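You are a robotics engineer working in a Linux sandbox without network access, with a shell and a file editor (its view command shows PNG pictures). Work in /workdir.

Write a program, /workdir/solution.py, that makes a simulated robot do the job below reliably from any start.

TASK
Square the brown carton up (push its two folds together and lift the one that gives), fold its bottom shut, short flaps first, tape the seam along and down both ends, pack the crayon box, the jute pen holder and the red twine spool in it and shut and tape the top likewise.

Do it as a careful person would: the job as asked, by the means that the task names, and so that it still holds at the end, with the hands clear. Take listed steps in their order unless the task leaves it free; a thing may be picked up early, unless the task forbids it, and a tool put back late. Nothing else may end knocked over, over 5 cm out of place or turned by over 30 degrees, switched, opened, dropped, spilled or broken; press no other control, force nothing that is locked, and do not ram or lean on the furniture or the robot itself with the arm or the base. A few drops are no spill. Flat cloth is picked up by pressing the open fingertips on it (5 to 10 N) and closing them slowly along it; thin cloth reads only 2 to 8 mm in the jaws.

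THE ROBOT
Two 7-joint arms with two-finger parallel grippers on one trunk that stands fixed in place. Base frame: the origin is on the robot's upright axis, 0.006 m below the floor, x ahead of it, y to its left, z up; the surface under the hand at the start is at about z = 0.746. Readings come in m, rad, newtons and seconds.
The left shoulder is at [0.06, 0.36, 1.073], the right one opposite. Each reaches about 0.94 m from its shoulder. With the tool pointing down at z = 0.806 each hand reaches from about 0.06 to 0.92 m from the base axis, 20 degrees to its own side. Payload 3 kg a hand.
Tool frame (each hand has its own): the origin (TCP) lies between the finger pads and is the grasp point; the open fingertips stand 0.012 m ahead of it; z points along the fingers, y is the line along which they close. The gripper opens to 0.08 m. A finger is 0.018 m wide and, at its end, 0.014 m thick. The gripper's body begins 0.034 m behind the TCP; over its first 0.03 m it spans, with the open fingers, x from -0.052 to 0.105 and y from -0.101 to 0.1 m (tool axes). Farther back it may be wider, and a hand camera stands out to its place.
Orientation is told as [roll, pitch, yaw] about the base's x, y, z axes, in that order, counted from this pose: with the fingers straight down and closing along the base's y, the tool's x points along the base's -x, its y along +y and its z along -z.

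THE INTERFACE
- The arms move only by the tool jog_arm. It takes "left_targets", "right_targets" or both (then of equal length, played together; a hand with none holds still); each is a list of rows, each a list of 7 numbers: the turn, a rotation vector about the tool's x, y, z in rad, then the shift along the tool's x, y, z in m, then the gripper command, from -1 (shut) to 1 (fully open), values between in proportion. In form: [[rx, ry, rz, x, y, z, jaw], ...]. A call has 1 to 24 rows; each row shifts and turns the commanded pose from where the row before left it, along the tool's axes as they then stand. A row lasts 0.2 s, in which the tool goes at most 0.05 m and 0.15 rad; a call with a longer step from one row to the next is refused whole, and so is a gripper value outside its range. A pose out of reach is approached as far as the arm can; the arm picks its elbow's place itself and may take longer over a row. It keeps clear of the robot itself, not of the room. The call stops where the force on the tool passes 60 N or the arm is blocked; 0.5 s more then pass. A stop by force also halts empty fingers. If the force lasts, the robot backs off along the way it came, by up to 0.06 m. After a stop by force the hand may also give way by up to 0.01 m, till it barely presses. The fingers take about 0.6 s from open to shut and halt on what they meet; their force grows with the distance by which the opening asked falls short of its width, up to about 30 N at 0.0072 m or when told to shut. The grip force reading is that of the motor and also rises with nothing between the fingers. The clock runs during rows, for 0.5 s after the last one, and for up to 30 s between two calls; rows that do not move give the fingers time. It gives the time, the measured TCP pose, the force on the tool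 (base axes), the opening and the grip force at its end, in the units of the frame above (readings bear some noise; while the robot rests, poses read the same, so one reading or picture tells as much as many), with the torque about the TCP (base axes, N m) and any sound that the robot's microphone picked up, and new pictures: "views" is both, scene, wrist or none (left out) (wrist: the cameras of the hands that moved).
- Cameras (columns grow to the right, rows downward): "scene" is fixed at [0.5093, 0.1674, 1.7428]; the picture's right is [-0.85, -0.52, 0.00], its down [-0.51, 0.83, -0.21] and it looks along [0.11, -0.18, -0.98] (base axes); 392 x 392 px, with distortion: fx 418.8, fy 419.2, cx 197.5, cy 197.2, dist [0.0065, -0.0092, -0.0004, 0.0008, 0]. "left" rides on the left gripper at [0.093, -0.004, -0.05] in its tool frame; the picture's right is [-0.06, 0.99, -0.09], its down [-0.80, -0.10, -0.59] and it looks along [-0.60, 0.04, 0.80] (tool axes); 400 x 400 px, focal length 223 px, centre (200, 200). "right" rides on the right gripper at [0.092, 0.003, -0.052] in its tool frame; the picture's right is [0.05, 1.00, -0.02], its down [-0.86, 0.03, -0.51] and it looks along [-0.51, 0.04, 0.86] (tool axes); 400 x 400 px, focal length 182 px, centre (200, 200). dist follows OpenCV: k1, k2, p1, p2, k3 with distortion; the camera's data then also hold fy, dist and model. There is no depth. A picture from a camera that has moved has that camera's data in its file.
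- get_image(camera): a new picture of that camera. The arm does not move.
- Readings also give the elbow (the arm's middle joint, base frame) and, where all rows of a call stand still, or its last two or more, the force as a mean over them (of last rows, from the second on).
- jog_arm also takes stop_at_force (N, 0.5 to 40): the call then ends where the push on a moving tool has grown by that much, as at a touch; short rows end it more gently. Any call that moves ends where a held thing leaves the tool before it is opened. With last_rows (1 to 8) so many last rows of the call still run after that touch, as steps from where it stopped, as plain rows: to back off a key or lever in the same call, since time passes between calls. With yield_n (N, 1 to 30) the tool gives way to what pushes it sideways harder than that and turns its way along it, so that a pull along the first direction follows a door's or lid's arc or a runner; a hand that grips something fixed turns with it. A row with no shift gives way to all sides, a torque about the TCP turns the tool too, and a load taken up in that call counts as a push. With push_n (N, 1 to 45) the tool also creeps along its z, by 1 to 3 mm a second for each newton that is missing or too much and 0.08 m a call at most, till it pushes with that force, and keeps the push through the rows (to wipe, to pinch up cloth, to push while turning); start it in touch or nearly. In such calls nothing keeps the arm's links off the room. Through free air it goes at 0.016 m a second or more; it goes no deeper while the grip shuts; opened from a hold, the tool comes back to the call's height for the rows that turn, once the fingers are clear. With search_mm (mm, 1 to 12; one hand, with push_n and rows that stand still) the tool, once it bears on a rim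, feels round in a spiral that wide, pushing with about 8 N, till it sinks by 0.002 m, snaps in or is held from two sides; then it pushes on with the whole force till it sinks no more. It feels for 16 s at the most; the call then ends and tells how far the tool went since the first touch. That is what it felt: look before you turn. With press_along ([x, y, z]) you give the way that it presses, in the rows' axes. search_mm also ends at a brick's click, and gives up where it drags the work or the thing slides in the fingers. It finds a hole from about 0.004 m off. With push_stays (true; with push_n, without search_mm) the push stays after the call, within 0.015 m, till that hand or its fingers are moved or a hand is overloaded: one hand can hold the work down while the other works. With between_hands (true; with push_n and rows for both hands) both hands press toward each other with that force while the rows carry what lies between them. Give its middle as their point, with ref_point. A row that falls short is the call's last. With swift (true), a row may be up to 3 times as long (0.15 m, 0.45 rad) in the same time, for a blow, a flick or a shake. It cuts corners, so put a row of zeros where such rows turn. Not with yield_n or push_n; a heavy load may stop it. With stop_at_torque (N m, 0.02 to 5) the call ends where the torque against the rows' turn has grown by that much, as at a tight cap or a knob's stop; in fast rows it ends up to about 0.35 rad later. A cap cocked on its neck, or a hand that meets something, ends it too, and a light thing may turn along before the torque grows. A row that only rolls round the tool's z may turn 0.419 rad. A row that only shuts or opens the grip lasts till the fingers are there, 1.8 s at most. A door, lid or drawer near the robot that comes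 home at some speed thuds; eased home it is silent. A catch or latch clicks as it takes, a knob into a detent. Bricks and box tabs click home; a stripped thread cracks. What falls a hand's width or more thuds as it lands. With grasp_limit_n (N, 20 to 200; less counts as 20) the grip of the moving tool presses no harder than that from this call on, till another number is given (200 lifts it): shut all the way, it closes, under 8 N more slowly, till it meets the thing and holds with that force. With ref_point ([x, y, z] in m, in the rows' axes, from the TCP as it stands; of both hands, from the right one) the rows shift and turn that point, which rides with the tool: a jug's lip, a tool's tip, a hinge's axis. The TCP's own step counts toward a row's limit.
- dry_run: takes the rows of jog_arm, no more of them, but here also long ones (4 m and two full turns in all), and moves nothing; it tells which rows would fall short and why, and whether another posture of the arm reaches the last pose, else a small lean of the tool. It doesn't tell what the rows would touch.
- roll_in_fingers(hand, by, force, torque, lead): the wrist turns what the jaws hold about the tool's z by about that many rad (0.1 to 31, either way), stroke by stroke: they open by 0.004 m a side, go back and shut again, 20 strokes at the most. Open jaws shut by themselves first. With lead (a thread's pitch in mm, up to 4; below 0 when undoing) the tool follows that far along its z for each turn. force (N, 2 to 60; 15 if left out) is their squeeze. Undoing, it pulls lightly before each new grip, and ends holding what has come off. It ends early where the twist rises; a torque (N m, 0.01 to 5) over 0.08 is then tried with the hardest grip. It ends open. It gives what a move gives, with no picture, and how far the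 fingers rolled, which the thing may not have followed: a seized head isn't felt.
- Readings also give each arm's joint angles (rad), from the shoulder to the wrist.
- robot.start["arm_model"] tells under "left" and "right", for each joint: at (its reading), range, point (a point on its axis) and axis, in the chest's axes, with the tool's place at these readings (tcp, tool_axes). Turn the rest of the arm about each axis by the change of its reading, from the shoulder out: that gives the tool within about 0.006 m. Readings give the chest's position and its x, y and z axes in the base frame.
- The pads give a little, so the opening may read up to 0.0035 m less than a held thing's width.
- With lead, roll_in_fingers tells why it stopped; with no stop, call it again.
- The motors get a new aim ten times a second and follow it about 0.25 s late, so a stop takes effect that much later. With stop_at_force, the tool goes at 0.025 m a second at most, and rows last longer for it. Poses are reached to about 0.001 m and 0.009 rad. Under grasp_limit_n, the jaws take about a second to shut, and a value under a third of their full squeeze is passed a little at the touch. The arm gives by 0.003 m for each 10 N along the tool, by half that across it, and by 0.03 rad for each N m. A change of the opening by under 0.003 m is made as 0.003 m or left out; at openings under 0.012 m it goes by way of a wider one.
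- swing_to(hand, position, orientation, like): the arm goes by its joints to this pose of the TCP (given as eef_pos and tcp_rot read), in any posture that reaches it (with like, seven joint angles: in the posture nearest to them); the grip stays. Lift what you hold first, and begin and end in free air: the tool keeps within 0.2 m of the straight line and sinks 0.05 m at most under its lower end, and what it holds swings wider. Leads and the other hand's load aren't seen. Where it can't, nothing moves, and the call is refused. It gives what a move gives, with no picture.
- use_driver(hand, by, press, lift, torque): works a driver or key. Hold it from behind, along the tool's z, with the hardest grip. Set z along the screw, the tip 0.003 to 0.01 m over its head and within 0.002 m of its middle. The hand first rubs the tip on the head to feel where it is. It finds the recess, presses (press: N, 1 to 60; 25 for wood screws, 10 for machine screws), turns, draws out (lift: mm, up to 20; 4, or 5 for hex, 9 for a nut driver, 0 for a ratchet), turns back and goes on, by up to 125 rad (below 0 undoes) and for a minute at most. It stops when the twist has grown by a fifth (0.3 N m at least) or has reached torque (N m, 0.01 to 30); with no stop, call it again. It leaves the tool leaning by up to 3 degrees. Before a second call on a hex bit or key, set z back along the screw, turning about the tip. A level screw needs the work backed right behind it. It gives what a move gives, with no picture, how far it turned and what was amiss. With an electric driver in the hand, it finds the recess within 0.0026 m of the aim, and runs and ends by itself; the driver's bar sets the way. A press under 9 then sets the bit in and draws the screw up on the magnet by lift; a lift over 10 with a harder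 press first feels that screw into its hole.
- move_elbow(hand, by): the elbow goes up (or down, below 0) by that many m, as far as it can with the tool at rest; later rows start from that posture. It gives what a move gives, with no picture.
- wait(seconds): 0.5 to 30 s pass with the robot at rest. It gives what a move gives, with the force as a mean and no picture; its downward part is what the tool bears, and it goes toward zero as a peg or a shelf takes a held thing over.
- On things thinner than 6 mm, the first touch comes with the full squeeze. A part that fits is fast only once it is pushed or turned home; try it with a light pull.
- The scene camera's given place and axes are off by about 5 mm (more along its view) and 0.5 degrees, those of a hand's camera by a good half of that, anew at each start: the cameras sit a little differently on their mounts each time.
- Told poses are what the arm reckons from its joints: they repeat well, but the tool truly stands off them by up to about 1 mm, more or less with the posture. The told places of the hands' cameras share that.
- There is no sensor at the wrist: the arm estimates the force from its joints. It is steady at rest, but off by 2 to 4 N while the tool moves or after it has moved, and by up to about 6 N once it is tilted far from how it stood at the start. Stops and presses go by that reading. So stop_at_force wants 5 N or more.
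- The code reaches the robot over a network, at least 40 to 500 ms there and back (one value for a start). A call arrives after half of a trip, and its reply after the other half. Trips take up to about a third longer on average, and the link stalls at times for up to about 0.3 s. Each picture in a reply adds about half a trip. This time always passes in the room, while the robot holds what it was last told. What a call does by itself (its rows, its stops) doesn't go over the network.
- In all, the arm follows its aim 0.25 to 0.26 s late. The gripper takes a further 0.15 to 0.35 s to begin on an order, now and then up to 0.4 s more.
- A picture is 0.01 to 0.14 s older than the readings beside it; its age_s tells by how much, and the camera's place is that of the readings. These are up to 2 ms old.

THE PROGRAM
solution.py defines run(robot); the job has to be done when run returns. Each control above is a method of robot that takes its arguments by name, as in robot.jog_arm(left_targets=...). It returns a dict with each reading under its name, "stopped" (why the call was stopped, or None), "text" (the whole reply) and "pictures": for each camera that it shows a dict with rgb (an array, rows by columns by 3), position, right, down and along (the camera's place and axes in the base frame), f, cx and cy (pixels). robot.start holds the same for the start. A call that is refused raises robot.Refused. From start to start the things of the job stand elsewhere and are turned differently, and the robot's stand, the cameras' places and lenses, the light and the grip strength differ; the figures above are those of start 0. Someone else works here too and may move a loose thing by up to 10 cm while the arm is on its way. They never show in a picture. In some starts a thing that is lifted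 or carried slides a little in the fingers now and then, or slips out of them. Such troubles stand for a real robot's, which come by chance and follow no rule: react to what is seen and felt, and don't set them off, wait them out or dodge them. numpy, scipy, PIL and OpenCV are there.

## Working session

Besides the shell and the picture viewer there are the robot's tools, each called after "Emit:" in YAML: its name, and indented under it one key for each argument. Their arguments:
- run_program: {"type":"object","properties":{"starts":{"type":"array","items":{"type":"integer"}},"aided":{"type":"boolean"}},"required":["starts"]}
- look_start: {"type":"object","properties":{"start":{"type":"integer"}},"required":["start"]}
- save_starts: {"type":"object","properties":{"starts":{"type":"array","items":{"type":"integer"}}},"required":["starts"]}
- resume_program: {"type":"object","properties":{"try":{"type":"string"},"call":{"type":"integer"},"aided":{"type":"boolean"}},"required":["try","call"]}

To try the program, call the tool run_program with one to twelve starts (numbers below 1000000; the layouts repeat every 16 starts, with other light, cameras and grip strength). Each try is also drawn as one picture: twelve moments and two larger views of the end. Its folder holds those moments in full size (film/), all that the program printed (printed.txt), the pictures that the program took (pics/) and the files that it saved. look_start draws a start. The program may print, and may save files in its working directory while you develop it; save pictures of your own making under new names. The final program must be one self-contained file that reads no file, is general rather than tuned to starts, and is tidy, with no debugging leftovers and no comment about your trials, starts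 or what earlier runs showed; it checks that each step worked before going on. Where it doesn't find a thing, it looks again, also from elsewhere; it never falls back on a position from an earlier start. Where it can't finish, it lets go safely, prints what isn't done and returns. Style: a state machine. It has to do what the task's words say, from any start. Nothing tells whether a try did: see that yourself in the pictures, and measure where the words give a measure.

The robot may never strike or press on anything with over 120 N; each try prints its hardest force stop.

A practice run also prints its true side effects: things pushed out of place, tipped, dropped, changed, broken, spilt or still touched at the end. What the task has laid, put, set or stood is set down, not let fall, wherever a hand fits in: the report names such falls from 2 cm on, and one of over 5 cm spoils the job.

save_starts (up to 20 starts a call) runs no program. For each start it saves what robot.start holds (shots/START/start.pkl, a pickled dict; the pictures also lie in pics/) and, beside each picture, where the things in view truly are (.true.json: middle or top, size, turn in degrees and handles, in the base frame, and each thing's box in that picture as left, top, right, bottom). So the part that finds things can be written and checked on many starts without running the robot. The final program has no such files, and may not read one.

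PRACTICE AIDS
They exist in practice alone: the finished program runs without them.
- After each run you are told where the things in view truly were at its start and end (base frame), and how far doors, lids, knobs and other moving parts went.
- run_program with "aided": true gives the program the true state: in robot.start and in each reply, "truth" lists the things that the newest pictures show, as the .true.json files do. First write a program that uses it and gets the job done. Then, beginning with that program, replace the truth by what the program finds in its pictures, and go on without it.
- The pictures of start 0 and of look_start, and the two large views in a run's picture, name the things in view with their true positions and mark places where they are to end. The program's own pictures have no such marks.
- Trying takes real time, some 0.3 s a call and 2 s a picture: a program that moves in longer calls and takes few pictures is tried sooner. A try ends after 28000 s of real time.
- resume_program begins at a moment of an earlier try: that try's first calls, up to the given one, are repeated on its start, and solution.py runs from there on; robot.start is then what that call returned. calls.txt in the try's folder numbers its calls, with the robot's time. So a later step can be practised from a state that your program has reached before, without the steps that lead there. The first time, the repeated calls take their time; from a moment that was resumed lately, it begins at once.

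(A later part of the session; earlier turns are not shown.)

```bash
cd /workdir && cat src/g_job.py
```

```text
ROLLER, LEG, FAR_PITCH, NEAR_PITCH = vec(-0.184, -0.036, 0), 0.048, -33, 60


class Job:
    """The job as a state machine: each state is a method that does one step, checks it and gives the next state."""

    def __init__(self, robot):
        self.hands, self.room = Hands(robot), Room()
        self.carton = self.gun_home = self.held = None
        self.taped, self.setbacks = set(), Counter()
        self.lookouts = cycle([(0.36, 0.27, 1.2), (0.4, 0.22, 1.14), (0.32, 0.32, 1.15)])

    # Looking

    def rest(self, place, height, bearings=(130, -130)):
        """Both hands go to either side above a place, and give their views of it."""
        poses = {hand: Frame(place.point + 0.2 * outward + height * Z, leaning(outward, 5, outward), OPEN)
                 for hand, outward in zip(HANDS, (toward(place.yaw + angle) for angle in bearings))}
        self.hands.move({hand: [pose] for hand, pose in poses.items()})
        for hand, pose in poses.items():
            self.hands.relax(hand, pose)
        self.hands.trail.clear()
        return [self.hands.view(hand) for hand in HANDS]

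    def stand_back(self):
        """Raises the hands out of the scene camera's way, to another place each time."""
        x, y, z = next(self.lookouts)
        self.hands.both(lambda side: [Frame((x, side * y, z), DOWN, OPEN)])
        self.hands.trail.clear()

    def make_way(self, hand):
        """Takes the other hand out of this one's way."""
        other, side = next(pair for pair in HANDS.items() if pair[0] != hand)
        self.hands.one(other, Frame((0.36, side * 0.3, 1.08), self.hands.aim[other].axes))

    def see_flat(self):
        room = self.room
        views = self.rest(Place(room.flat.point, room.flat.yaw / 2), 0.3)
        score, place = search(views, FLAT, room.flat, square_grid(0.13, 0.13, 0.012), 0.012, 45, 5)[0]
        if score < 0.25:
            raise Setback("the flat carton is not where it was")
        shift, room.flat = place.distance(room.flat), place
        return shift

    def see_carton(self, views=None, **expected):
        carton = replace(self.carton, **expected)
        score, carton = carton.fitted(views or self.rest(carton.place, 0.34 if carton.upright else 0.4))
        if score < 0.25:
            raise Setback(f"the carton does not stand {carton.stance}")
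        self.carton = carton
        return carton

    def see_thing(self, thing, span=0.13):
        """Looks for a thing near where it was, from where its hand is, and tells whether it is there."""
        views = [self.hands.view(thing.hand)]
        shifts = square_grid(span, span, 0.008)
        score, place = thing.find(views, thing.place, shifts[self.room.clearance(thing.place.world(shifts), thing) > 0], 0.008)
        if score > thing.sure:
            place, thing.sizes = polish(views, thing.shape, place, type(thing).sizes, thing.slack)
            thing.place = Place(place.point, place.yaw if thing.period else thing.place.yaw)
        return score > thing.sure

    def seek(self, thing, views):
        """Looks for a thing all over the table."""
        room, step = self.room, 0.024 if thing is self.room.gun else 0.012
        middle, shifts = room.table.moved(0.25), square_grid(0.26, TABLE_HALF, step)
        spots = middle.world(shifts)
        off_carton = room.from_flat(spots) if self.carton is None else beyond(self.carton.place, spots, *self.carton_bounds())
        free = (room.clearance(spots, thing) > 0.015) & ((off_carton > 0) | (thing is room.gun))
        score, place = thing.find(views, middle, shifts[free], step)
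        if score < thing.sure / 2:
            raise Setback(f"the {thing.name} is not to be seen")
        thing.place = place

    # Getting ready

    def survey(self):
        hands, room = self.hands, self.room
        start = hands.robot.start["pictures"]
        shots = {hand: [(View(start[hand]), hands.pose(hand))] for hand in HANDS}
        self.stand_back()
        views = [View(hands.picture("scene"))]
        for hand in HANDS:
            picture = hands.picture(hand)
            hands.mount_error[hand] = mount_error(shots[hand] + [(View(picture), hands.pose(hand))])
            views.append(View(picture, hands.pose(hand), hands.mount_error[hand]))
        score, flat = search(views, FLAT, Place((0.58, 0, 0.74)), square_grid(0.24, 0.62, 0.024), 0.024, 72, 8, 20)[0]
        views += self.rest(Place(flat.point, bearing(flat.point)), 0.36)
        near = square_grid(0.03, 0.03, 0.006)
        score, flat = max((search(views[1:], FLAT, flat.moved(z=z), near, 0.006, 6, 2, 1)[0]
                           for z in np.arange(-0.03, 0.031, 0.004)), key=lambda pair: pair[0])
        if score < 0.25:
            raise Setback("the flat carton is not to be seen")
        room.flat = flat
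        front = Place(flat.point, bearing(flat.point)).moved(-0.2)
        room.table = search(views, TABLE, front, square_grid(0.2, 0.3, 0.03), 0.03, 36, 4, 20)[0][1]
        room.leaflet = search(views, LEAFLET, room.table.moved(0.42), square_grid(0.18, 0.36, 0.024), 0.024, 42, 7, 20)[0][1]
        for thing in room.loose:
            self.seek(thing, views)
        return self.feel_table

    def feel_table(self):
        hands, room = self.hands, self.room
        self.stand_back()
        hand, spot = room.bare_spot()
        pose = Frame(spot + TIP * Z, DOWN, 0.02)
        hands.one(hand, pose.shifted(0.2 * Z), pose.shifted(0.015 * Z))
        if not hands.one(hand, pose.shifted(-0.015 * Z), step=0.002, stop_at_force=6):
            raise Setback("the table is not where it was seen")
        room.set_height(hands.pose(hand).point[2] - TIP)
        hands.one(hand, pose.shifted(0.25 * Z))
        self.gun_home = room.gun.place
        room.choose_work_place()
        return self.make_room

    def make_room(self):
        room = self.room
        for thing in (room.gun, room.holder, room.spool, room.box):
            if room.in_the_way(thing):
                self.park(thing)
                return self.make_room
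        return self.slide

    def slide(self):
        """The hands that reach the flat carton press on it and slide it to where it is squared."""
        room = self.room
        if self.see_flat() > 0.02:
            return self.make_room
        if room.flat.distance(room.squaring) < 0.012 and abs(room.flat.yaw - room.squaring.yaw) < 3:
            return self.square
        stretch = {hand: room.stretch(hand, room.flat.at(0, side * 0.11, 0.22)) for hand, side in HANDS.items()}
        used = list(HANDS) if max(stretch.values()) < 0.77 else [min(HANDS, key=stretch.get)]

        def on(*stations):
            return {hand: [Frame(place.at(0, HANDS[hand] * 0.11 * (len(used) - 1), TIP + height),
                                 tool_axes(-Z, HANDS[hand] * place.left), 0.07) for place, height in stations] for hand in used}

        if len(used) == 1:
            self.stand_back()
        self.hands.move(on((room.flat, 0.15), (room.flat, 0.03)))
        self.hands.move(on((room.flat, 0.005)), step=0.005)
        self.hands.move(on(*((place, 0.005) for place in room.flat.way_to(room.squaring)), (room.squaring, 0.1)),
                        step=0.015, spin=0.08)
        room.flat = room.squaring
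        return self.slide

    # Picking and placing

    def hand_clearance(self, pose, thing):
        centres, radii = hand_balls(pose)
        room = self.room.clearance(centres, thing)
        if self.carton:
            room = np.minimum(room, beyond(self.carton.place, centres, *self.carton_bounds()))
        return (room - radii).min()

    def carton_bounds(self):
        corners = self.carton.panels().reshape(-1, 3)
        return corners.min(0), corners.max(0)

    def choose_grip(self, thing):
        """The grip that has room and comes most easily to the thing's hand."""
        def cost(grip):
            pose = carried(thing.place, grip)
            twist = abs(wrap(bearing(pose.axes[:, 0]) - HANDS[thing.hand] * 100))
            return 30 * max(0.015 - self.hand_clearance(pose, thing), 0) + (twist / 250) ** 2

        for grip in sorted(thing.grips(), key=cost):
            pose = carried(thing.place, grip)
            if self.room.stretch(thing.hand, pose.at(z=-0.21)) < 0.8 and self.hands.reaches(thing.hand, pose.shifted(0.2 * Z), pose):
                return grip
        raise Setback(f"the {thing.name} is out of reach")

    def approach(self, thing):
        """Brings the hand to just above a thing, looking at it twice on the way, and gives the grip."""
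        hands = self.hands
        for _ in range(5):
            grip = self.choose_grip(thing)
            hands.one(thing.hand, carried(thing.place, grip).shifted(0.22 * Z))
            hands.trail.clear()
            for height in (0.13, 0.05):
                was = thing.place
                hands.one(thing.hand, carried(was, grip).shifted(height * Z), step=0.025)
                seen = self.see_thing(thing)
                if not seen or was.distance(thing.place) > 0.02 or abs(was.yaw - thing.place.yaw) > 15:
                    break
            else:
                return grip
            hands.retrace()
            if not seen:
                self.stand_back()
                self.seek(thing, [View(hands.picture("scene")), *map(hands.view, HANDS)])
        raise Setback(f"the {thing.name} is not where it seems to be")

    def take(self, thing):
        hands, hand, grip = self.hands, thing.hand, self.approach(thing)
        pose = carried(thing.place, grip)
        if hands.one(hand, pose.shifted(0.04 * Z), pose, step=0.005, stop_at_force=8):
            raise Setback(f"the fingers met something on the way down to the {thing.name}")
        if abs(hands.grip(hand, 0, grasp_limit_n=thing.squeeze) - thing.width) > 0.008:
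            raise Setback(f"the fingers did not get the {thing.name}")
        self.held = thing
        return grip

    def put(self, pose, place):
        """Lowers what is held to a pose of the hand, or until it stands, and leaves it at that place."""
        hands, thing, hand = self.hands, self.held, self.held.hand
        hands.one(hand, pose.shifted(0.02 * Z, 0), step=0.02)
        hands.one(hand, pose.shifted(-0.002 * Z, 0), step=0.003, stop_at_force=8)
        hands.grip(hand, hands.pose(hand).gap + 0.014)
        hands.trail.clear()
        self.held, thing.place = None, place
        hands.one(hand, hands.aim[hand].shifted(0.2 * Z), step=0.025)

    def park(self, thing):
        """Carries a thing out of the way, as low as the others allow, and sets it down."""
        self.make_way(thing.hand)
        grip = self.take(thing)
        way = [thing.place, *thing.place.way_to(self.room.parking(thing))]
        low = all(self.hand_clearance(carried(step, grip), thing) > 0
                  and self.room.clearance(step.point, thing) > 0.05 for step in way) and thing is not self.room.gun
        lift = (0.02 if low else 0.085) * Z
        self.hands.one(thing.hand, *(carried(step, grip).shifted(lift, 0) for step in way), step=0.025)
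        self.put(carried(way[-1], grip), way[-1])

    # Squaring the carton and turning it

    def square(self):
        """The left fingers back one fold while the right ones push the other toward it and lift it."""
        hands, flat = self.hands, self.room.flat

        def fold(angle):
            return flat.at(0, FLAT_HALF - 0.04 * min(1, 1 - cos(angle)))

        def backing(angle, push, rise=0.0):
            lean = np.clip((angle - 50) / 2, 0, 22)
            height = 0.001 + 0.018 * sin(lean)
            block = vec(0.046 * cos(lean) - 0.055 * sin(lean), height + 0.046 * sin(lean) + 0.055 * cos(lean))
            inward = min(-BOARD * sin(angle), ((block[1] - BOARD) * cos(angle) - BOARD) / sin(angle) - block[0])
            axes = leaning(flat.left, lean, flat.left)
            return Frame(fold(angle) - flat.left * (inward + push) + Z * (height + rise) - axes @ (-0.009, 0, TIP), axes, 0.04)

        def lifting(angle, push, rise=0.0):
            axes = leaning(-flat.left, 4.5, -flat.ahead)
            pad = fold(angle) - flat.left * (0.22 + 0.15 * cos(angle) + BOARD * sin(angle) - push)
            return Frame(pad + Z * (0.003 + 0.15 * sin(angle) + rise) - axes @ (0, -OPEN / 2, TIP), axes, OPEN)

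        def through(stations, step):
            hands.both(lambda side: [(backing if side > 0 else lifting)(*station) for station in stations], step=step)

        through([(2, -0.015, 0.15), (2, -0.008, 0.02), (2, -0.008)], 0.03)
        through([(2, 0.01), (4, 0.014), (7, 0.016), (10, 0.012)], 0.005)
        through([(15, 0.008), (20, 0.006), (30, 0.005), (40, 0.004)], 0.005)
        through([(angle, 0.003) for angle in range(50, 91, 10)], 0.005)
        hands.move({"left": [backing(97, 0.003)], "right": [lifting(97, 0.003, -0.003)]}, step=0.005)
        hands.one("left", backing(97, -0.012), backing(97, -0.02, 0.003), backing(97, -0.025, 0.04),
                  backing(97, -0.1, 0.15), backing(97, -0.14, 0.25))
        hands.one("right", *(lifting(angle, 0, -0.004) for angle in (100, 110, 120, 127, 133, 127, 120, 110, 100, 90)),
                  lifting(90, -0.005, 0.05), step=0.01)
        self.carton = Carton(Place(fold(90) - 0.11 * flat.left, flat.yaw), "lying", skew=14)
        if abs(self.see_carton().skew) > 35:
            raise Setback("the carton fell flat again")
        return self.stand_up

    def roll_over(self, half, height, target, tilt):
        """Both hands squeeze the carton at a height, lift it and roll its near side up; the squeeze ends at target."""
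        place = self.carton.place
        start = place.at(z=height)
        top = vec(*(start + target)[:2] / 2, place.point[2] + 0.192)

        def squeeze(side, point, roll, reach=half - 0.003):
            camera, dip = Z * sin(roll) - place.ahead * cos(roll), tilt * roll / 90
            axes = tool_axes(-side * place.left * cos(dip) - camera * sin(dip), camera)
            return Frame(point + side * place.left * (reach + 0.009 * sin(dip)) - axes @ (0, 0, TIP), axes, 0.03)

        def above(side, point):
            return Frame(point + 0.16 * Z + side * (half + 0.11) * place.left, tool_axes(-Z, -place.ahead), 0.03)

        self.hands.both(lambda side: [above(side, start), squeeze(side, start + 0.07 * Z, 0, half + 0.06),
                                      squeeze(side, start, 0, half + 0.02 + (side < 0) * 0.15 * sin(self.carton.skew))])
        self.hands.both(lambda side: [squeeze(side, start, 0)], step=0.005)
        self.hands.both(lambda side: [squeeze(side, top, roll) for roll in range(0, 91, 10)]
                        + [squeeze(side, target + 0.01 * Z, 90)], step=0.02, spin=0.1)
        self.hands.both(lambda side: [squeeze(side, target, 90), squeeze(side, target, 90, half + 0.025)], step=0.004)
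        self.hands.both(lambda side: [squeeze(side, vec(*target[:2], place.point[2] + 0.28), 90, half + 0.06)])

    def stand_up(self):
        work = Place(self.room.work.point, self.carton.place.yaw)
< truncated lines 288-302 >
        return self.spread

    def swivel(self, stance):
        """The right hand pinches a long flap and turns the carton by a quarter, back onto the work place."""
        carton, work = self.carton, self.room.work
        index, outward, quarter = (2, -X, 90) if carton.stance == "across" else (3, -Y, -90)
        axes = tool_axes(-Z, np.cross(outward, Z))
        pinch = Frame(outward * HALF_WIDTH + Z * (carton.top + 0.058), axes, 0)
        lean = -0.06 * sin(carton.flaps[index]) * outward
        first = carried(carton.place, pinch.shifted(lean, 0.06))
        self.hands.move({"left": [self.hands.aim["left"].shifted(0.12 * carton.place.left)],
                         "right": [first.shifted(0.08 * Z), first]})
        self.hands.one("right", carried(carton.place, pinch.shifted(0, 0.04)), step=0.01)
        if not 0.0015 < self.hands.grip("right", 0, grasp_limit_n=200) < 0.006:
            raise Setback("the fingers did not get the flap")
        self.hands.one("right", *(carried(place, pinch) for place in carton.place.way_to(work.moved(yaw=quarter), 20)))
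        self.hands.grip("right", 0.05)
        self.hands.one("right", self.hands.aim["right"].shifted(0.08 * Z))
        flaps = carton.flaps
        self.see_carton(place=work, stance=stance, flaps=(flaps[1], flaps[0], flaps[3], flaps[2]))

    # The flaps

    def on_flap(self, side, angle, radius, lean, off=0.0, face=1):
        """A fingertip on the flap at one side, `radius` from its crease; face is 1 outside and -1 inside."""
        carton = self.carton
        outward = side * carton.place.left
        along, normal = Z * cos(angle) - outward * sin(angle), face * (outward * cos(angle) + Z * sin(angle))
        if carton.stance == "across":
            crease = carton.place.at(0.004, side * HALF_LENGTH, carton.middle + SHORT_HINGE) - 0.008 * carton.place.ahead
            axes, fingers = leaning(outward, lean, toward(carton.place.yaw + side * 158)), (-side,)
        else:
            crease = carton.place.at(0, side * HALF_WIDTH, carton.middle + LONG_HINGE)
            axes, fingers = leaning(outward, lean, outward), (-1, 1)
        return touching(axes, 0.06, crease + along * radius + normal * (0.002 + off), normal, fingers)

    def fold_short(self):
        """Bends the short flaps far in, so that they spring back to about level.

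        Pushing off their middles keeps the carton square; if they bind on the long flaps even so, it is rocked free."""
        hands, place = self.hands, self.carton.place
        off_middle = (0.005 if self.carton.upright else -0.01) * place.ahead
        free = [(0, 0.055, 40), (15, 0.054, 40), (30, 0.052, 38), (45, 0.05, 35)]
        tight = [(60, 0.046, 32), (75, 0.042, 28), (90, 0.036, 20), (105, 0.032, 20), (120, 0.03, 20), (135, 0.03, 20)]
        deep = [(150, 0.03, 12), (166, 0.03, 8), (180, 0.03, 0)]

        def through(stations, rock=0.0):
            sways = np.interp([station[0] for station in stations], (50, 105, 135), (-rock, rock, 0))
            return lambda side: [self.on_flap(side, *station).shifted(side * off_middle + sway * place.left)
                                 for station, sway in zip(stations, sways)]

        hands.both(through([(0, 0.13, 30, 0.04), (0, 0.055, 40, 0.015)]))
        for rock in (0, 0.015, -0.025):
            hands.both(through(free[-1:] if rock else free, rock), step=0.006)
            if not hands.both(through(tight, rock), step=0.005, stop_at_force=16):
                break
        else:
            raise Setback("the short flaps bind")
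        hands.both(through(deep), step=0.003)
        hands.both(through((tight + deep)[:1:-1] + [(90, 0.03, 25, 0.12)]), step=0.012)
        if min(self.see_carton(flaps=(95, 95, *self.carton.flaps[LONG])).flaps[SHORT]) < 70:
            raise Setback("a short flap sprang back")
        return self.turn_along

    def turn_along(self):
        self.swivel("along")
        return self.fold_long

    def turn_across(self):
        self.swivel("across")
        return self.fold_short

    def fold_long(self):
        first = int(min(0, *self.carton.flaps[LONG]))

        def arc(angles):
            return lambda side: [self.on_flap(side, angle, 0.055 - 0.015 * max(angle, 0) / 90, 35) for angle in angles]

        self.hands.both(lambda side: [self.on_flap(side, first, 0.14, 35, 0.04), self.on_flap(side, first, 0.055, 35, 0.02)])
        if self.hands.both(arc([*range(first, 45, 15), 50]), step=0.004, stop_at_force=22):
            self.hands.retrace()
            self.see_carton()
            return self.turn_across
        self.hands.both(arc((60, 75, 90, 102)), step=0.004)
        self.hands.both(lambda side: arc((75, 60, 45, 30))(side) + [self.on_flap(side, 0, 0.14, 35, 0.04)], step=0.012)
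        if min(self.see_carton(flaps=(90, 90, 45, 45)).flaps[LONG]) < 30:
            raise Setback("a long flap sprang back")
        return self.tape

    def spread(self):
        """Bends the long flaps out to let a hand into the carton; bent farther, they would not stay in later."""
        def arc(angles):
            return lambda side: [self.on_flap(side, -a, 0.055 - a / 9000, 15 + a / 10, face=-1) for a in angles]

        self.hands.both(lambda side: [self.on_flap(side, 0, radius, 15, off, -1)
                                      for radius, off in ((0.14, 0), (0.1, 0.012), (0.055, 0.012))])
        self.hands.both(arc(range(10, 101, 15)), step=0.005)
        self.hands.both(lambda side: arc(range(90, 14, -15))(side) + [self.on_flap(side, -15, 0.14, 15, face=-1)], step=0.012)
        if max(self.see_carton(flaps=(0, 0, -48, -48)).flaps[LONG]) > -35:
            raise Setback("a long flap sprang back")
        return self.pack

    def raise_long(self):
        first = int(min(self.carton.flaps[LONG]))

        def under(side, angle, off=0.0):
            return self.on_flap(side, angle, 0.06, np.interp(angle, (-70, -20), (52, 35)), off)

        def outside(side):
            return under(side, first, 0.01).shifted(0.03 * side * self.carton.place.left)

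        self.hands.both(lambda side: [outside(side).shifted(0.1 * Z), outside(side)])
        self.hands.both(lambda side: [under(side, first, 0.01)] + [under(side, a) for a in np.linspace(first, 20, 8)], step=0.006)
        self.hands.both(lambda side: [under(side, a) for a in (0, -15, -30)] + [under(side, -30).shifted(0.1 * Z)], step=0.015)
        if max(map(abs, self.see_carton(flaps=(0, 0, 0, 0)).flaps[LONG])) > 20:
            raise Setback("a long flap does not stay up")
        return self.turn_across

    # Taping

    def hold_seam(self, pose):
        """The left fingertips press both long flaps flat."""
        self.hands.one("left", pose.shifted(0.12 * Z + 0.12 * self.carton.place.left), pose.shifted(0.07 * Z))
        self.hands.one("left", pose, step=0.006)

    def leave_seam(self):
        pose = self.hands.aim["left"]
        self.hands.one("left", pose.shifted(0.07 * Z), pose.shifted(0.12 * Z + 0.24 * self.carton.place.left))

    def roller(self, x, z, pitch, y=0.0):
        """The right hand with the gun's roller x along the seam and z over it, the handle leaning back by pitch."""
        place = self.carton.place
        axes = tool_axes(place.left, Z * cos(pitch) - place.ahead * sin(pitch))
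        return Frame(place.at(x, y, self.carton.top + z) - axes @ ROLLER, axes, 0)

    def roll(self, *stations, step=0.006):
        """Moves the roller through the stations and gives what was heard meanwhile."""
        self.hands.heard = ""
        self.hands.one("right", *(self.roller(*station) for station in stations), step=step)
        if self.hands.pose("right").gap > self.held.width + 0.004:
            raise Setback("the tape gun has twisted in the fingers")
        return self.hands.heard

    def press_roller(self, end, z, pitch):
        """Edges the roller toward an end wall until the wrist's torque shows that it presses firmly, and gives its x."""
        lever = -ROLLER @ (cos(pitch), sin(pitch), 0)

        def push_at(x):
            self.roll((end * x, z, pitch))
            return -end * self.carton.place.left @ self.hands.state["right_wrist_torque"] / lever

        x, touches, idle = 0.13, 0, push_at(0.132)
        while x > 0.107:
            x -= 0.001 if touches else 0.002
            push = push_at(x) - idle
            touches += push > 2
            if push > 5.5 or touches > 7:
                return end * x
        raise Setback("the roller does not meet the carton")

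    def lay_strip(self):
        """Lays tape up the far end, along the seam and down the near end, and cuts it by tipping the blade in.

        The roller passes clear of the two edges, as it would catch on them."""
        place = self.carton.place
        self.hold_seam(Frame(place.at(-0.07, 0, self.carton.top + 0.002), tool_axes(-Z, -place.ahead), OPEN))
        self.roll((0.138, -LEG, FAR_PITCH + 10), step=0.02)
        x = self.press_roller(1, -LEG, FAR_PITCH)
        if not any("rip" in self.roll((x - more, -LEG, FAR_PITCH), (x - more, -0.02, FAR_PITCH)) for more in (0, 0.002, 0.005)):
            raise Setback("the tape does not stick")
        self.hands.one("right", self.hands.aim["right"].shifted(0.015 * Z), step=0.006)
        self.roll((x + 0.004, 0, FAR_PITCH), (x + 0.002, 0.018, -20), (x - 0.017, 0.018, -15), (x - 0.018, 0.007, -15), step=0.004)
        self.roll((0.08, 0.007, 0), (0.045, 0.007, 0))
        self.leave_seam()
        self.roll((-0.095, 0.007, 10), (-0.1, 0.007, 55), step=0.008)
        self.hold_seam(self.on_flap(1, 90, FLAP, 30, -0.008).shifted(0.04 * place.ahead))
        self.roll((-0.108, 0.007, 55), (-0.112, 0.015, 55), (-0.13, 0.015, NEAR_PITCH), step=0.003)
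        x = self.press_roller(-1, -0.008, NEAR_PITCH)
        self.roll((x, -LEG, NEAR_PITCH))
        if "snap" not in self.roll((x, -LEG, 48), (x, -LEG, 36)):
            self.roll((x + 0.003, -LEG, 28))
        self.roll((-0.15, -LEG, 36))

    def tape(self):
        hands, gun, place = self.hands, self.room.gun, self.carton.place
        over = Frame(place.at(-0.05, -0.3, 0.33), tool_axes(-Z, -place.ahead), 0)
        hands.one("left", hands.aim["left"].shifted(0.12 * place.left))
        grip = self.take(gun)
        hands.one("right", hands.aim["right"].shifted(0.05 * Z), step=0.01)
        hands.one("right", hands.aim["right"].shifted(0.25 * Z), over, self.roller(0.02, 0.08, 0, -0.27),
                  self.roller(0.14, 0.08, -5))
        try:
            self.lay_strip()
            way_out = self.roller(-0.15, 0, 20, -0.27)
        except Setback as setback:
            if self.lost_hold():
                raise
            print(setback)
            away = 0.03 * unit(hands.aim["right"].world(ROLLER) - place.at(z=self.carton.top - 0.1))
            hands.one("right", hands.aim["right"].shifted(away), step=0.01)
            way_out = hands.aim["right"].shifted(0.06 * Z - 0.27 * place.left)
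        hands.one("right", way_out, over)
        self.leave_seam()
        home = self.gun_home if self.carton.upright else gun.place
        hands.one("right", carried(home, grip).shifted(0.28 * Z, 0))
        self.put(carried(home, grip), home)
        return self.check_tape

    def check_tape(self):
        place, top = self.carton.place, self.carton.top
        views = self.rest(place, top + 0.13, (160, -35)) + self.rest(place, top + 0.22)
        if self.see_carton(views, flaps=(90, 90, 90, 90), shut=True).tape_contrast(views).min() < 0.03:
            raise Setback("the strip is not whole")
        self.taped.add("top" if self.carton.upright else "bottom")
        return None if self.carton.upright else self.tip_on_end

    # Packing

    def pack(self):
        """The crayon box is laid across the middle and the other two stand on it, clear of the short flaps' swing."""
        hands, room, place = self.hands, self.room, self.carton.place
        if not room.goods:
            return self.raise_long
        thing = room.goods[0]
        hand, side = thing.hand, HANDS[thing.hand]
        self.make_way(hand)
        grip = self.take(thing)
        y, z = 0.004 * side, BOARD
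        if thing is not room.box:
            y = np.clip(place.local(room.box.place.point)[1], -0.008, 0.008) + side * (0.031 if thing is room.spool else -0.031)
            z += room.box.sizes[2]
        goal = Place(place.at(0, y, z), place.yaw + side * 90 - bearing(grip.axes[:, 0]))
        pose = carried(goal, grip).shifted(0, 0)
        if thing is room.box:
            edge, tilt = goal.point - side * thing.sizes[0] * place.left, turn(place.ahead, side * 15)
            pose = Frame(edge + tilt @ (pose.point - edge), tilt @ pose.axes, 0)
        high = pose.shifted((0.165 - z) * Z)
        hands.one(hand, hands.aim[hand].shifted(0.17 * Z), high.shifted(side * 0.2 * place.left), high, step=0.03)
        self.put(pose, goal)
        self.see_thing(thing, 0.04)
        room.loose.remove(thing)
        self.see_carton()
        return self.pack

    # Setbacks

    def lost_hold(self):
        return self.held and self.hands.pose(self.held.hand).gap < self.held.width / 2

    def let_go(self):
        """Takes the hands back out of the work, which also sets down what they hold where it was taken."""
        if self.lost_hold():
            self.hands.trail.clear()
        self.hands.retrace()
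        self.held = None
        for hand in HANDS:
            pose = self.hands.aim[hand]
            with suppress(Setback):
                self.hands.one(hand, pose.shifted(max(0.98 - pose.point[2], 0) * Z))
        self.hands.trail.clear()

    def recover(self):
        """Looks how things stand and gives the state that goes on from there."""
        if self.room.work is None:
            return self.survey
        if self.carton is None:
            return self.slide
        carton = self.see_carton()
        if carton.stance != "along":
            return {"lying": self.stand_up, "across": self.fold_short, "on end": self.set_upright}[carton.stance]
        if "bottom" in self.taped and not carton.upright:
            return self.tip_on_end
        if carton.upright and self.room.goods:
            return self.spread if max(carton.flaps[LONG]) > -35 else self.pack
        if min(carton.flaps[LONG]) < -20:
            return self.raise_long
        return self.fold_long if min(carton.flaps[SHORT]) > 75 or min(carton.flaps[LONG]) > 25 else self.turn_across

    def run(self, state=None):
        state = state or self.survey
        for _ in range(70):
            state = state and self.step(state)
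        if "top" not in self.taped:
            print("not done")

    def step(self, state):
        try:
            return state()
        except Setback as setback:
            print(f"{state.__name__}: {setback}")
            self.let_go()
            self.setbacks[state.__name__] += 1
            return self.recover if self.setbacks[state.__name__] < 4 else None


def run(robot):
    Job(robot).run()
```

```bash
cd /workdir && sed -n 283,305p src/g_job.py; cat src/e_hands.py src/f_room.py
```

```text
        self.hands.both(lambda side: [squeeze(side, target, 90), squeeze(side, target, 90, half + 0.025)], step=0.004)
        self.hands.both(lambda side: [squeeze(side, vec(*target[:2], place.point[2] + 0.28), 90, half + 0.06)])

    def stand_up(self):
        work = Place(self.room.work.point, self.carton.place.yaw)
        self.roll_over(HALF_LENGTH, 0.118, work.at(0.04, 0, 0.129), 0)
        self.see_carton(place=work, stance="across", skew=0)
        return self.fold_short

    def tip_on_end(self):
        place = self.carton.place
        self.roll_over(HALF_WIDTH, 0.129, place.at(0.035, 0, 0.114), 8)
        self.see_carton(place=place.moved(0.035), stance="on end")
        return self.set_upright

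    def set_upright(self):
        work = Place(self.room.work.point, self.carton.place.yaw)
        self.carton = replace(self.carton, place=self.carton.place.moved(-0.035))
        self.roll_over(HALF_WIDTH, 0.145, work.at(0.031, 0, 0.09), 8)
        self.see_carton(place=work, stance="along", upright=True, flaps=(0, 0, 0, 0), shut=False)
        return self.spread

    def swivel(self, stance):
class Setback(Exception):
    """A step did not go as it should."""


class Hands:
    """Moves the two hands through poses in the base frame and takes their pictures."""

    POSTURE = [0, 0, 0, 2.2, 0, 1.2, -0.5]

    def __init__(self, robot):
        self.robot, self.state = robot, robot.start
        self.aim = {hand: self.pose(hand) for hand in HANDS}
        self.mount_error = dict.fromkeys(HANDS, np.zeros(3))
        self.heard, self.trail = "", []

    def pose(self, hand):
        axes = Rotation.from_euler("xyz", self.state[hand + "_tcp_rot"]).as_matrix() @ DOWN
        return Frame(self.state[hand + "_eef_pos"], axes, self.state[hand + "_finger_gap"])

    def force(self, hand):
        return np.array(self.state[hand + "_wrist_force"])

    @staticmethod
    def row(start, end):
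        spin = Rotation.from_matrix(start.axes.T @ end.axes).as_rotvec()
        jaw = 1 if end.gap is None else np.clip(2 * end.gap / OPEN - 1, -1, 1)
        return [*map(float, spin), *map(float, start.local(end.point)), float(jaw)]

    def steps(self, ways, step, spin):
        """Divides the hands' ways into equally many short steps."""
        poses = {hand: [self.aim[hand]] for hand in ways}
        for i in range(max(map(len, ways.values()))):
            legs = {hand: (poses[hand][-1], way[min(i, len(way) - 1)]) for hand, way in ways.items()}
            rows = {hand: np.array(self.row(*leg)) for hand, leg in legs.items()}
            count = 1 + int(max(max(np.linalg.norm(r[:3]) / spin, np.linalg.norm(r[3:6]) / step) for r in rows.values()))
            for hand, (start, end) in legs.items():
                poses[hand] += [Frame(start.world(rows[hand][3:6] * k),
                                      start.axes @ Rotation.from_rotvec(rows[hand][:3] * k).as_matrix(),
                                      start.gap if end.gap is None else end.gap)
                                for k in np.arange(1, count + 1) / count]
        return poses

    def move(self, ways, step=0.04, spin=0.14, **options):
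        """Runs the hands along their ways. With stop_at_force it tells whether they touched; other stops are setbacks."""
        poses = self.steps(ways, step, spin)
        for first in range(0, max(map(len, poses.values())) - 1, 24):
            part = {hand: poses[hand][first:first + 25] for hand in ways}
            rows = {hand + "_targets": [self.row(a, b) for a, b in zip(way, way[1:])] for hand, way in part.items()}
            self.state = self.robot.jog_arm(**rows, **options)
            lines = self.state["text"].splitlines()
            self.heard += " ".join(line for line in lines if line.startswith("heard"))
            stopped = self.state["stopped"] or next((line for line in lines if "leant on" in line), None)
            self.aim.update({hand: way[-1] for hand, way in part.items()})
            astray = [hand for hand in ways if stopped or self.fell_short(hand)]
            for hand in HANDS if self.state["stopped"] else astray:
                self.aim[hand] = self.pose(hand).shifted(0, self.aim[hand].gap)
            for hand in astray:
                reached = np.argmin([np.linalg.norm(pose.point - self.aim[hand].point) for pose in part[hand]])
                part[hand] = part[hand][:reached + 1]
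            self.trail.append(part)
            if stopped and "as much as was asked" in stopped:
                return True
            if astray:
                raise Setback(stopped or f"the {astray[0]} hand fell short")
        return False

    def retrace(self):
        """Goes back along the way that the hands came since the trail was last cleared."""
        trail, self.trail = self.trail, []
        for part in trail[::-1]:
            with suppress(Setback):
                self.move({hand: way[::-1] for hand, way in part.items()})
        self.trail = []

    def fell_short(self, hand):
        miss = np.array(self.row(self.pose(hand), self.aim[hand]))
        give = 0.007 + 0.0007 * np.linalg.norm(self.force(hand))
        return np.linalg.norm(miss[3:6]) > give or np.linalg.norm(miss[:3]) > 0.1

    def one(self, hand, *way, **options):
        return self.move({hand: way}, **options)

    def both(self, way_of, **options):
        """Moves both hands along way_of(side), side being 1 for the left hand and -1 for the right."""
        return self.move({hand: way_of(side) for hand, side in HANDS.items()}, **options)

    def grip(self, hand, gap, **options):
        """Opens or shuts the fingers and gives the opening that they reach."""
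        self.one(hand, *[self.aim[hand].shifted(0, gap)] * 3, **options)
        return self.pose(hand).gap

    def reaches(self, hand, *way):
        rows = [self.row(a, b) for a, b in zip((self.aim[hand], *way), way)]
        return "fall short" not in self.robot.dry_run(**{hand + "_targets": rows})["text"]

    def relax(self, hand, pose):
        """Brings a hand that is in free air to a pose with the arm in its natural posture."""
        angles = Rotation.from_matrix(pose.axes @ DOWN).as_euler("xyz")
        try:
            self.state = self.robot.swing_to(hand=hand, position=pose.point.tolist(), orientation=angles.tolist(),
                                             like=self.POSTURE)
        except self.robot.Refused:
            return
        self.aim[hand] = pose.shifted(0, self.aim[hand].gap)
        if self.fell_short(hand):
            self.aim[hand] = self.pose(hand).shifted(0, self.aim[hand].gap)

    def picture(self, camera):
        return self.robot.get_image(camera=camera)["pictures"][camera]

    def view(self, hand):
        return View(self.picture(hand), self.pose(hand), self.mount_error[hand])


def leaning(outward, lean, camera):
    """Fingers down, the wrist leaning toward `outward` by so many degrees."""
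    return turn(np.cross(Z, outward), lean) @ tool_axes(-Z, camera)


def touching(axes, gap, point, normal, fingers=(-1, 1)):
    """The pose in which the given fingertips stand over a point and just touch the plane through it."""
    tips = np.array([(x, side * y, TIP) for side in fingers for x in (-0.009, 0.009)
                     for y in (gap / 2, gap / 2 + 0.014)]) @ axes.T
    middle = tips.mean(0)
    return Frame(point - middle + normal * ((middle - tips) @ normal).max(), axes, gap)


class Thing:
    """Something that is picked up. Its discs (x, y, radius, height) cover it; grips are hand poses in its frame."""

    sizes = slack = ()
    period, squeeze, sure, hand = 0, 20, 0.36, "left"

    def __init__(self):
        self.place = None

    def find(self, views, around, shifts, step):
        return search(views, self.shape(*self.sizes), around, shifts, step, self.period / 2, 15)[0]

    def cover(self, place=None):
        discs = np.array(self.discs(), float)
        discs[:, :2] = (place or self.place).world(discs[:, :3] * (1, 1, 0))[:, :2]
        return discs


class Gun(Thing):
    name, period, squeeze, sure, hand, width = "tape gun", 360, 200, 0.45, "right", 0.022

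    def shape(self):
        return GUN

    def discs(self):
        return [(*GUN_HUB[:2], 0.056, 0.06), (0.145, -0.012, 0.035, 0.056), (*GUN_ROLLER[:2], 0.02, 0.056),
                *((x, 0, 0.016, 0.042) for x in (-0.095, -0.06, -0.025, 0.01))]

    def grips(self):
        return [Frame((0, 0, 0.029), tool_axes(-Z, -X), 0.06)]


class CrayonBox(Thing):
    name, period, sure = "crayon box", 180, 0.24
    sizes, slack, shape = (0.05, 0.025, 0.024), (0.004, 0.002, 0.002), staticmethod(box_shape)
    width = property(lambda self: 2 * self.sizes[1])

    def discs(self):
        return [(x, 0, 0.033, self.sizes[2]) for x in (-0.028, 0.028)]

    def grips(self):
        """Near either end and leaning back over the box, as the hand has to lean to get down into the carton."""
        return [Frame((end * 0.033, 0, self.sizes[2]), leaning(-end * X, 10, end * X), self.width + 0.022)
                for end in (1, -1)]


class Round(Thing):
    width = property(lambda self: 2 * self.sizes[0])

    def discs(self):
        return [(0, 0, *self.sizes)]

    def grips(self):
        return [Frame((0, 0, self.sizes[1] - 0.01), leaning(-toward(yaw), self.lean, toward(yaw)),
                      min(self.width + 0.022, OPEN)) for yaw in range(0, 360, 15)]


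class Spool(Round):
    name, lean, sure = "twine spool", 26, 0.4
    sizes, slack, shape = (0.0245, 0.043), (0.0015, 0.0015), staticmethod(spool_shape)


class Holder(Round):
    name, lean, sure = "pen holder", -5, 0.33
    sizes, slack, shape = (0.028, 0.071), (0.003, 0.005), staticmethod(holder_shape)


def carried(place, grip):
    return Frame(place.world(grip.point), place.axes @ grip.axes, grip.gap)


def hand_balls(pose):
    """Balls that cover a hand: their middles in the base frame, and their radii."""
    balls = [(0, y, z, 0.024) for y in np.linspace(-0.08, 0.08, 7) for z in (-0.056, -0.09)]
    balls += [(0, side * (pose.gap / 2 + y), z, 0.01) for side in (-1, 1) for y, z in ((0.006, 0.003), (0.017, -0.024))]
    balls += [(0.09, 0, -0.063, 0.022), (-0.04, 0, -0.06, 0.02), (0, 0, -0.15, 0.05), (0, 0, -0.22, 0.055)]
    balls = np.array(balls)
    return pose.world(balls[:, :3]), balls[:, 3]


def beyond(place, points, low, high):
    """The distance of points from a box (or, with two bounds each, an oblong) that is given in a frame."""
    local = place.local(points)[..., :len(low)]
    return np.linalg.norm(np.maximum(np.maximum(low - local, local - high), 0), axis=-1)


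class Room:
    """Where everything stands, and where there is room."""

    SHOULDERS = {"left": vec(0.06, 0.36, 1.073), "right": vec(0.06, -0.36, 1.073)}

    def __init__(self):
        self.table = self.leaflet = self.flat = self.work = None
        self.gun, self.box, self.spool, self.holder = Gun(), CrayonBox(), Spool(), Holder()
        self.loose = [self.gun, self.spool, self.holder, self.box]

    @property
    def goods(self):
        """What is still to be packed, in order."""
        return [thing for thing in (self.box, self.spool, self.holder) if thing in self.loose]

    def set_height(self, z):
        for place in (self.table, self.leaflet, self.flat, *(thing.place for thing in self.loose)):
            place.point[2] = z

    def from_leaflet(self, points):
        x, y, z = np.moveaxis(self.leaflet.local(points), -1, 0)
        face = (z * LEAFLET_LEAN - x * LEAFLET_TOP) / np.hypot(LEAFLET_LEAN, LEAFLET_TOP)
        return np.max([face, np.abs(y) - LEAFLET_HALF, x - LEAFLET_DEPTH, z - LEAFLET_TOP], 0)

    def from_rim(self, points):
        x, y, _ = np.moveaxis(self.table.local(points), -1, 0)
        return np.minimum(x, TABLE_HALF - np.abs(y))

    def from_wall(self, points):
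        return TABLE_HALF - self.table.local(points)[..., 1]

    def from_thing(self, thing, points):
        discs = thing.cover()
        aside = np.linalg.norm(points[..., None, :2] - discs[:, :2], axis=-1) - discs[:, 2]
        return np.maximum(aside, points[..., None, 2] - self.table.point[2] - discs[:, 3]).min(-1)

    def clearance(self, points, but=None):
        things = [self.from_thing(thing, points) for thing in self.loose if thing is not but and thing.place]
        return np.min([self.from_leaflet(points), self.from_wall(points), *things], 0)

    def from_flat(self, points, place=None):
        return beyond(place or self.flat, points, vec(-FLAT_DEPTH, -FLAT_HALF), vec(FLAT_DEPTH, FLAT_HALF))

    def from_work(self, points, tall):
        """The distance from where carton and hands pass low over the table."""
        wrists = 0.4 if tall else 0.3
        return np.min([beyond(self.work, points, vec(-0.14, -0.24), vec(0.14, 0.21)),
                       beyond(self.work, points, vec(-0.05, -0.31), vec(0.08, wrists)),
                       *(self.from_flat(points, place) for place in [self.flat, *self.flat.way_to(self.squaring)])], 0)

    @property
    def squaring(self):
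        return self.work.moved(y=-0.035)

    def stretch(self, hand, points):
        return np.linalg.norm(points - self.SHOULDERS[hand], axis=-1)

    def bare_spot(self):
        """A hand, and a spot within its reach where it can touch the table."""
        spots = self.flat.world(square_grid(0.3, 0.45, 0.01))
        centres, radii = hand_balls(Frame(TIP * Z, DOWN, 0.02))
        free = np.min([(self.clearance(spots[:, None] + centres) - radii).min(1),
                       self.from_flat(spots) - 0.02, self.from_rim(spots) - 0.02], 0)
        merits = {hand: np.minimum(free, 0.04) - 10 * (self.stretch(hand, spots + 0.22 * Z) - 0.5) ** 4 for hand in HANDS}
        hand = max(HANDS, key=lambda hand: merits[hand].max())
        return hand, spots[merits[hand].argmax()]

    def choose_work_place(self):
        """The place and heading for the standing carton that leaves the arms and the tape gun most room."""
        spots = vec(0.57, -0.1, self.table.point[2]) + square_grid(0.2, 0.45, 0.005)
        choices = []
        for heading in range(-30, 21, 2):
            def at(*offset):
                return spots + turn(Z, heading) @ offset

            wants = [(self.from_rim(spots), 0.125), (self.from_rim(at(0, 0.15, 0)), 0.02), (self.from_rim(at(0, -0.22, 0)), 0.02),
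                     *((self.from_leaflet(at(*point)), 0.02) for point in
                       [(0.35, -0.034, 0.145), (0.35, -0.11, 0.145), (0.32, -0.29, 0.17),
                        (0.13, 0.15, 0), (0.13, -0.03, 0), (0.13, -0.22, 0), (0.09, -0.45, 0.07)]),
                     (self.from_wall(at(0.05, 0.45, 0)), 0), (self.from_thing(self.gun, spots), 0.17),
                     (np.linalg.norm(spots - self.gun.place.point, axis=1), 0.24),
                     (0.75, self.stretch("right", at(0.262, -0.21, 0.32))), (self.stretch("right", at(-0.28, -0.21, 0.2)), 0.3),
                     (0.76, self.stretch("left", at(-0.07, 0, 0.45))), (np.linalg.norm(at(-0.37, 0, 0)[:, :2], axis=1), 0.17)]
            cost = sum(np.maximum(need - have, 0) ** 2 for have, need in wants)
            cost += 0.005 * (np.sum((spots[:, :2] - (0.58, 0)) ** 2, 1) + (0.004 * heading) ** 2)
            choices.append((cost.min(), heading, spots[cost.argmin()]))
        _, heading, spot = min(choices)
        self.work = Place(spot, heading)
        for thing in self.goods:
            thing.hand = "left" if self.stretch("left", self.work.at(z=0.33)) < 0.74 else "right"

    def in_the_way(self, thing):
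        discs = thing.cover()
        points = np.column_stack([discs[:, :2], np.full(len(discs), self.table.point[2])])
        return (self.from_work(points, thing is self.holder) - discs[:, 2]).min() < 0

    def parking(self, thing):
        """The nearest place for a thing that is off the work and leaves room to take it again."""
        spots = self.table.at(0.25) + square_grid(0.25, TABLE_HALF, 0.015) @ self.table.axes.T
        discs = np.array(thing.discs())
        yaws = {self.gun: range(-60, 61, 10), self.box: range(45, 181, 15)}.get(thing, [thing.place.yaw])
        choices = []
        for yaw in yaws:
            points = spots[:, None] + (discs[:, :3] * (1, 1, 0)) @ turn(Z, yaw).T
            wants = [(self.from_work(points, thing is self.holder), 0.015, 3), (self.from_rim(points), 0.02, 3),
                     (self.clearance(points, thing), 0.035, 3), (self.clearance(points, thing), 0.08, 0.1)]
            cost = sum(weight * np.maximum(need - (have - discs[:, 2]).min(1), 0) for have, need, weight in wants)
            cost += np.maximum(self.stretch(thing.hand, spots + 0.33 * Z) - 0.7, 0) + 0.00002 * abs(wrap(yaw - thing.place.yaw))
            cost += 0.02 * np.linalg.norm(spots - thing.place.point, axis=1)
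            choices.append((cost.min(), yaw, spots[cost.argmin()]))
        _, yaw, spot = min(choices)
        return Place(spot, thing.place.yaw + wrap(yaw - thing.place.yaw, thing.period or 360))
```

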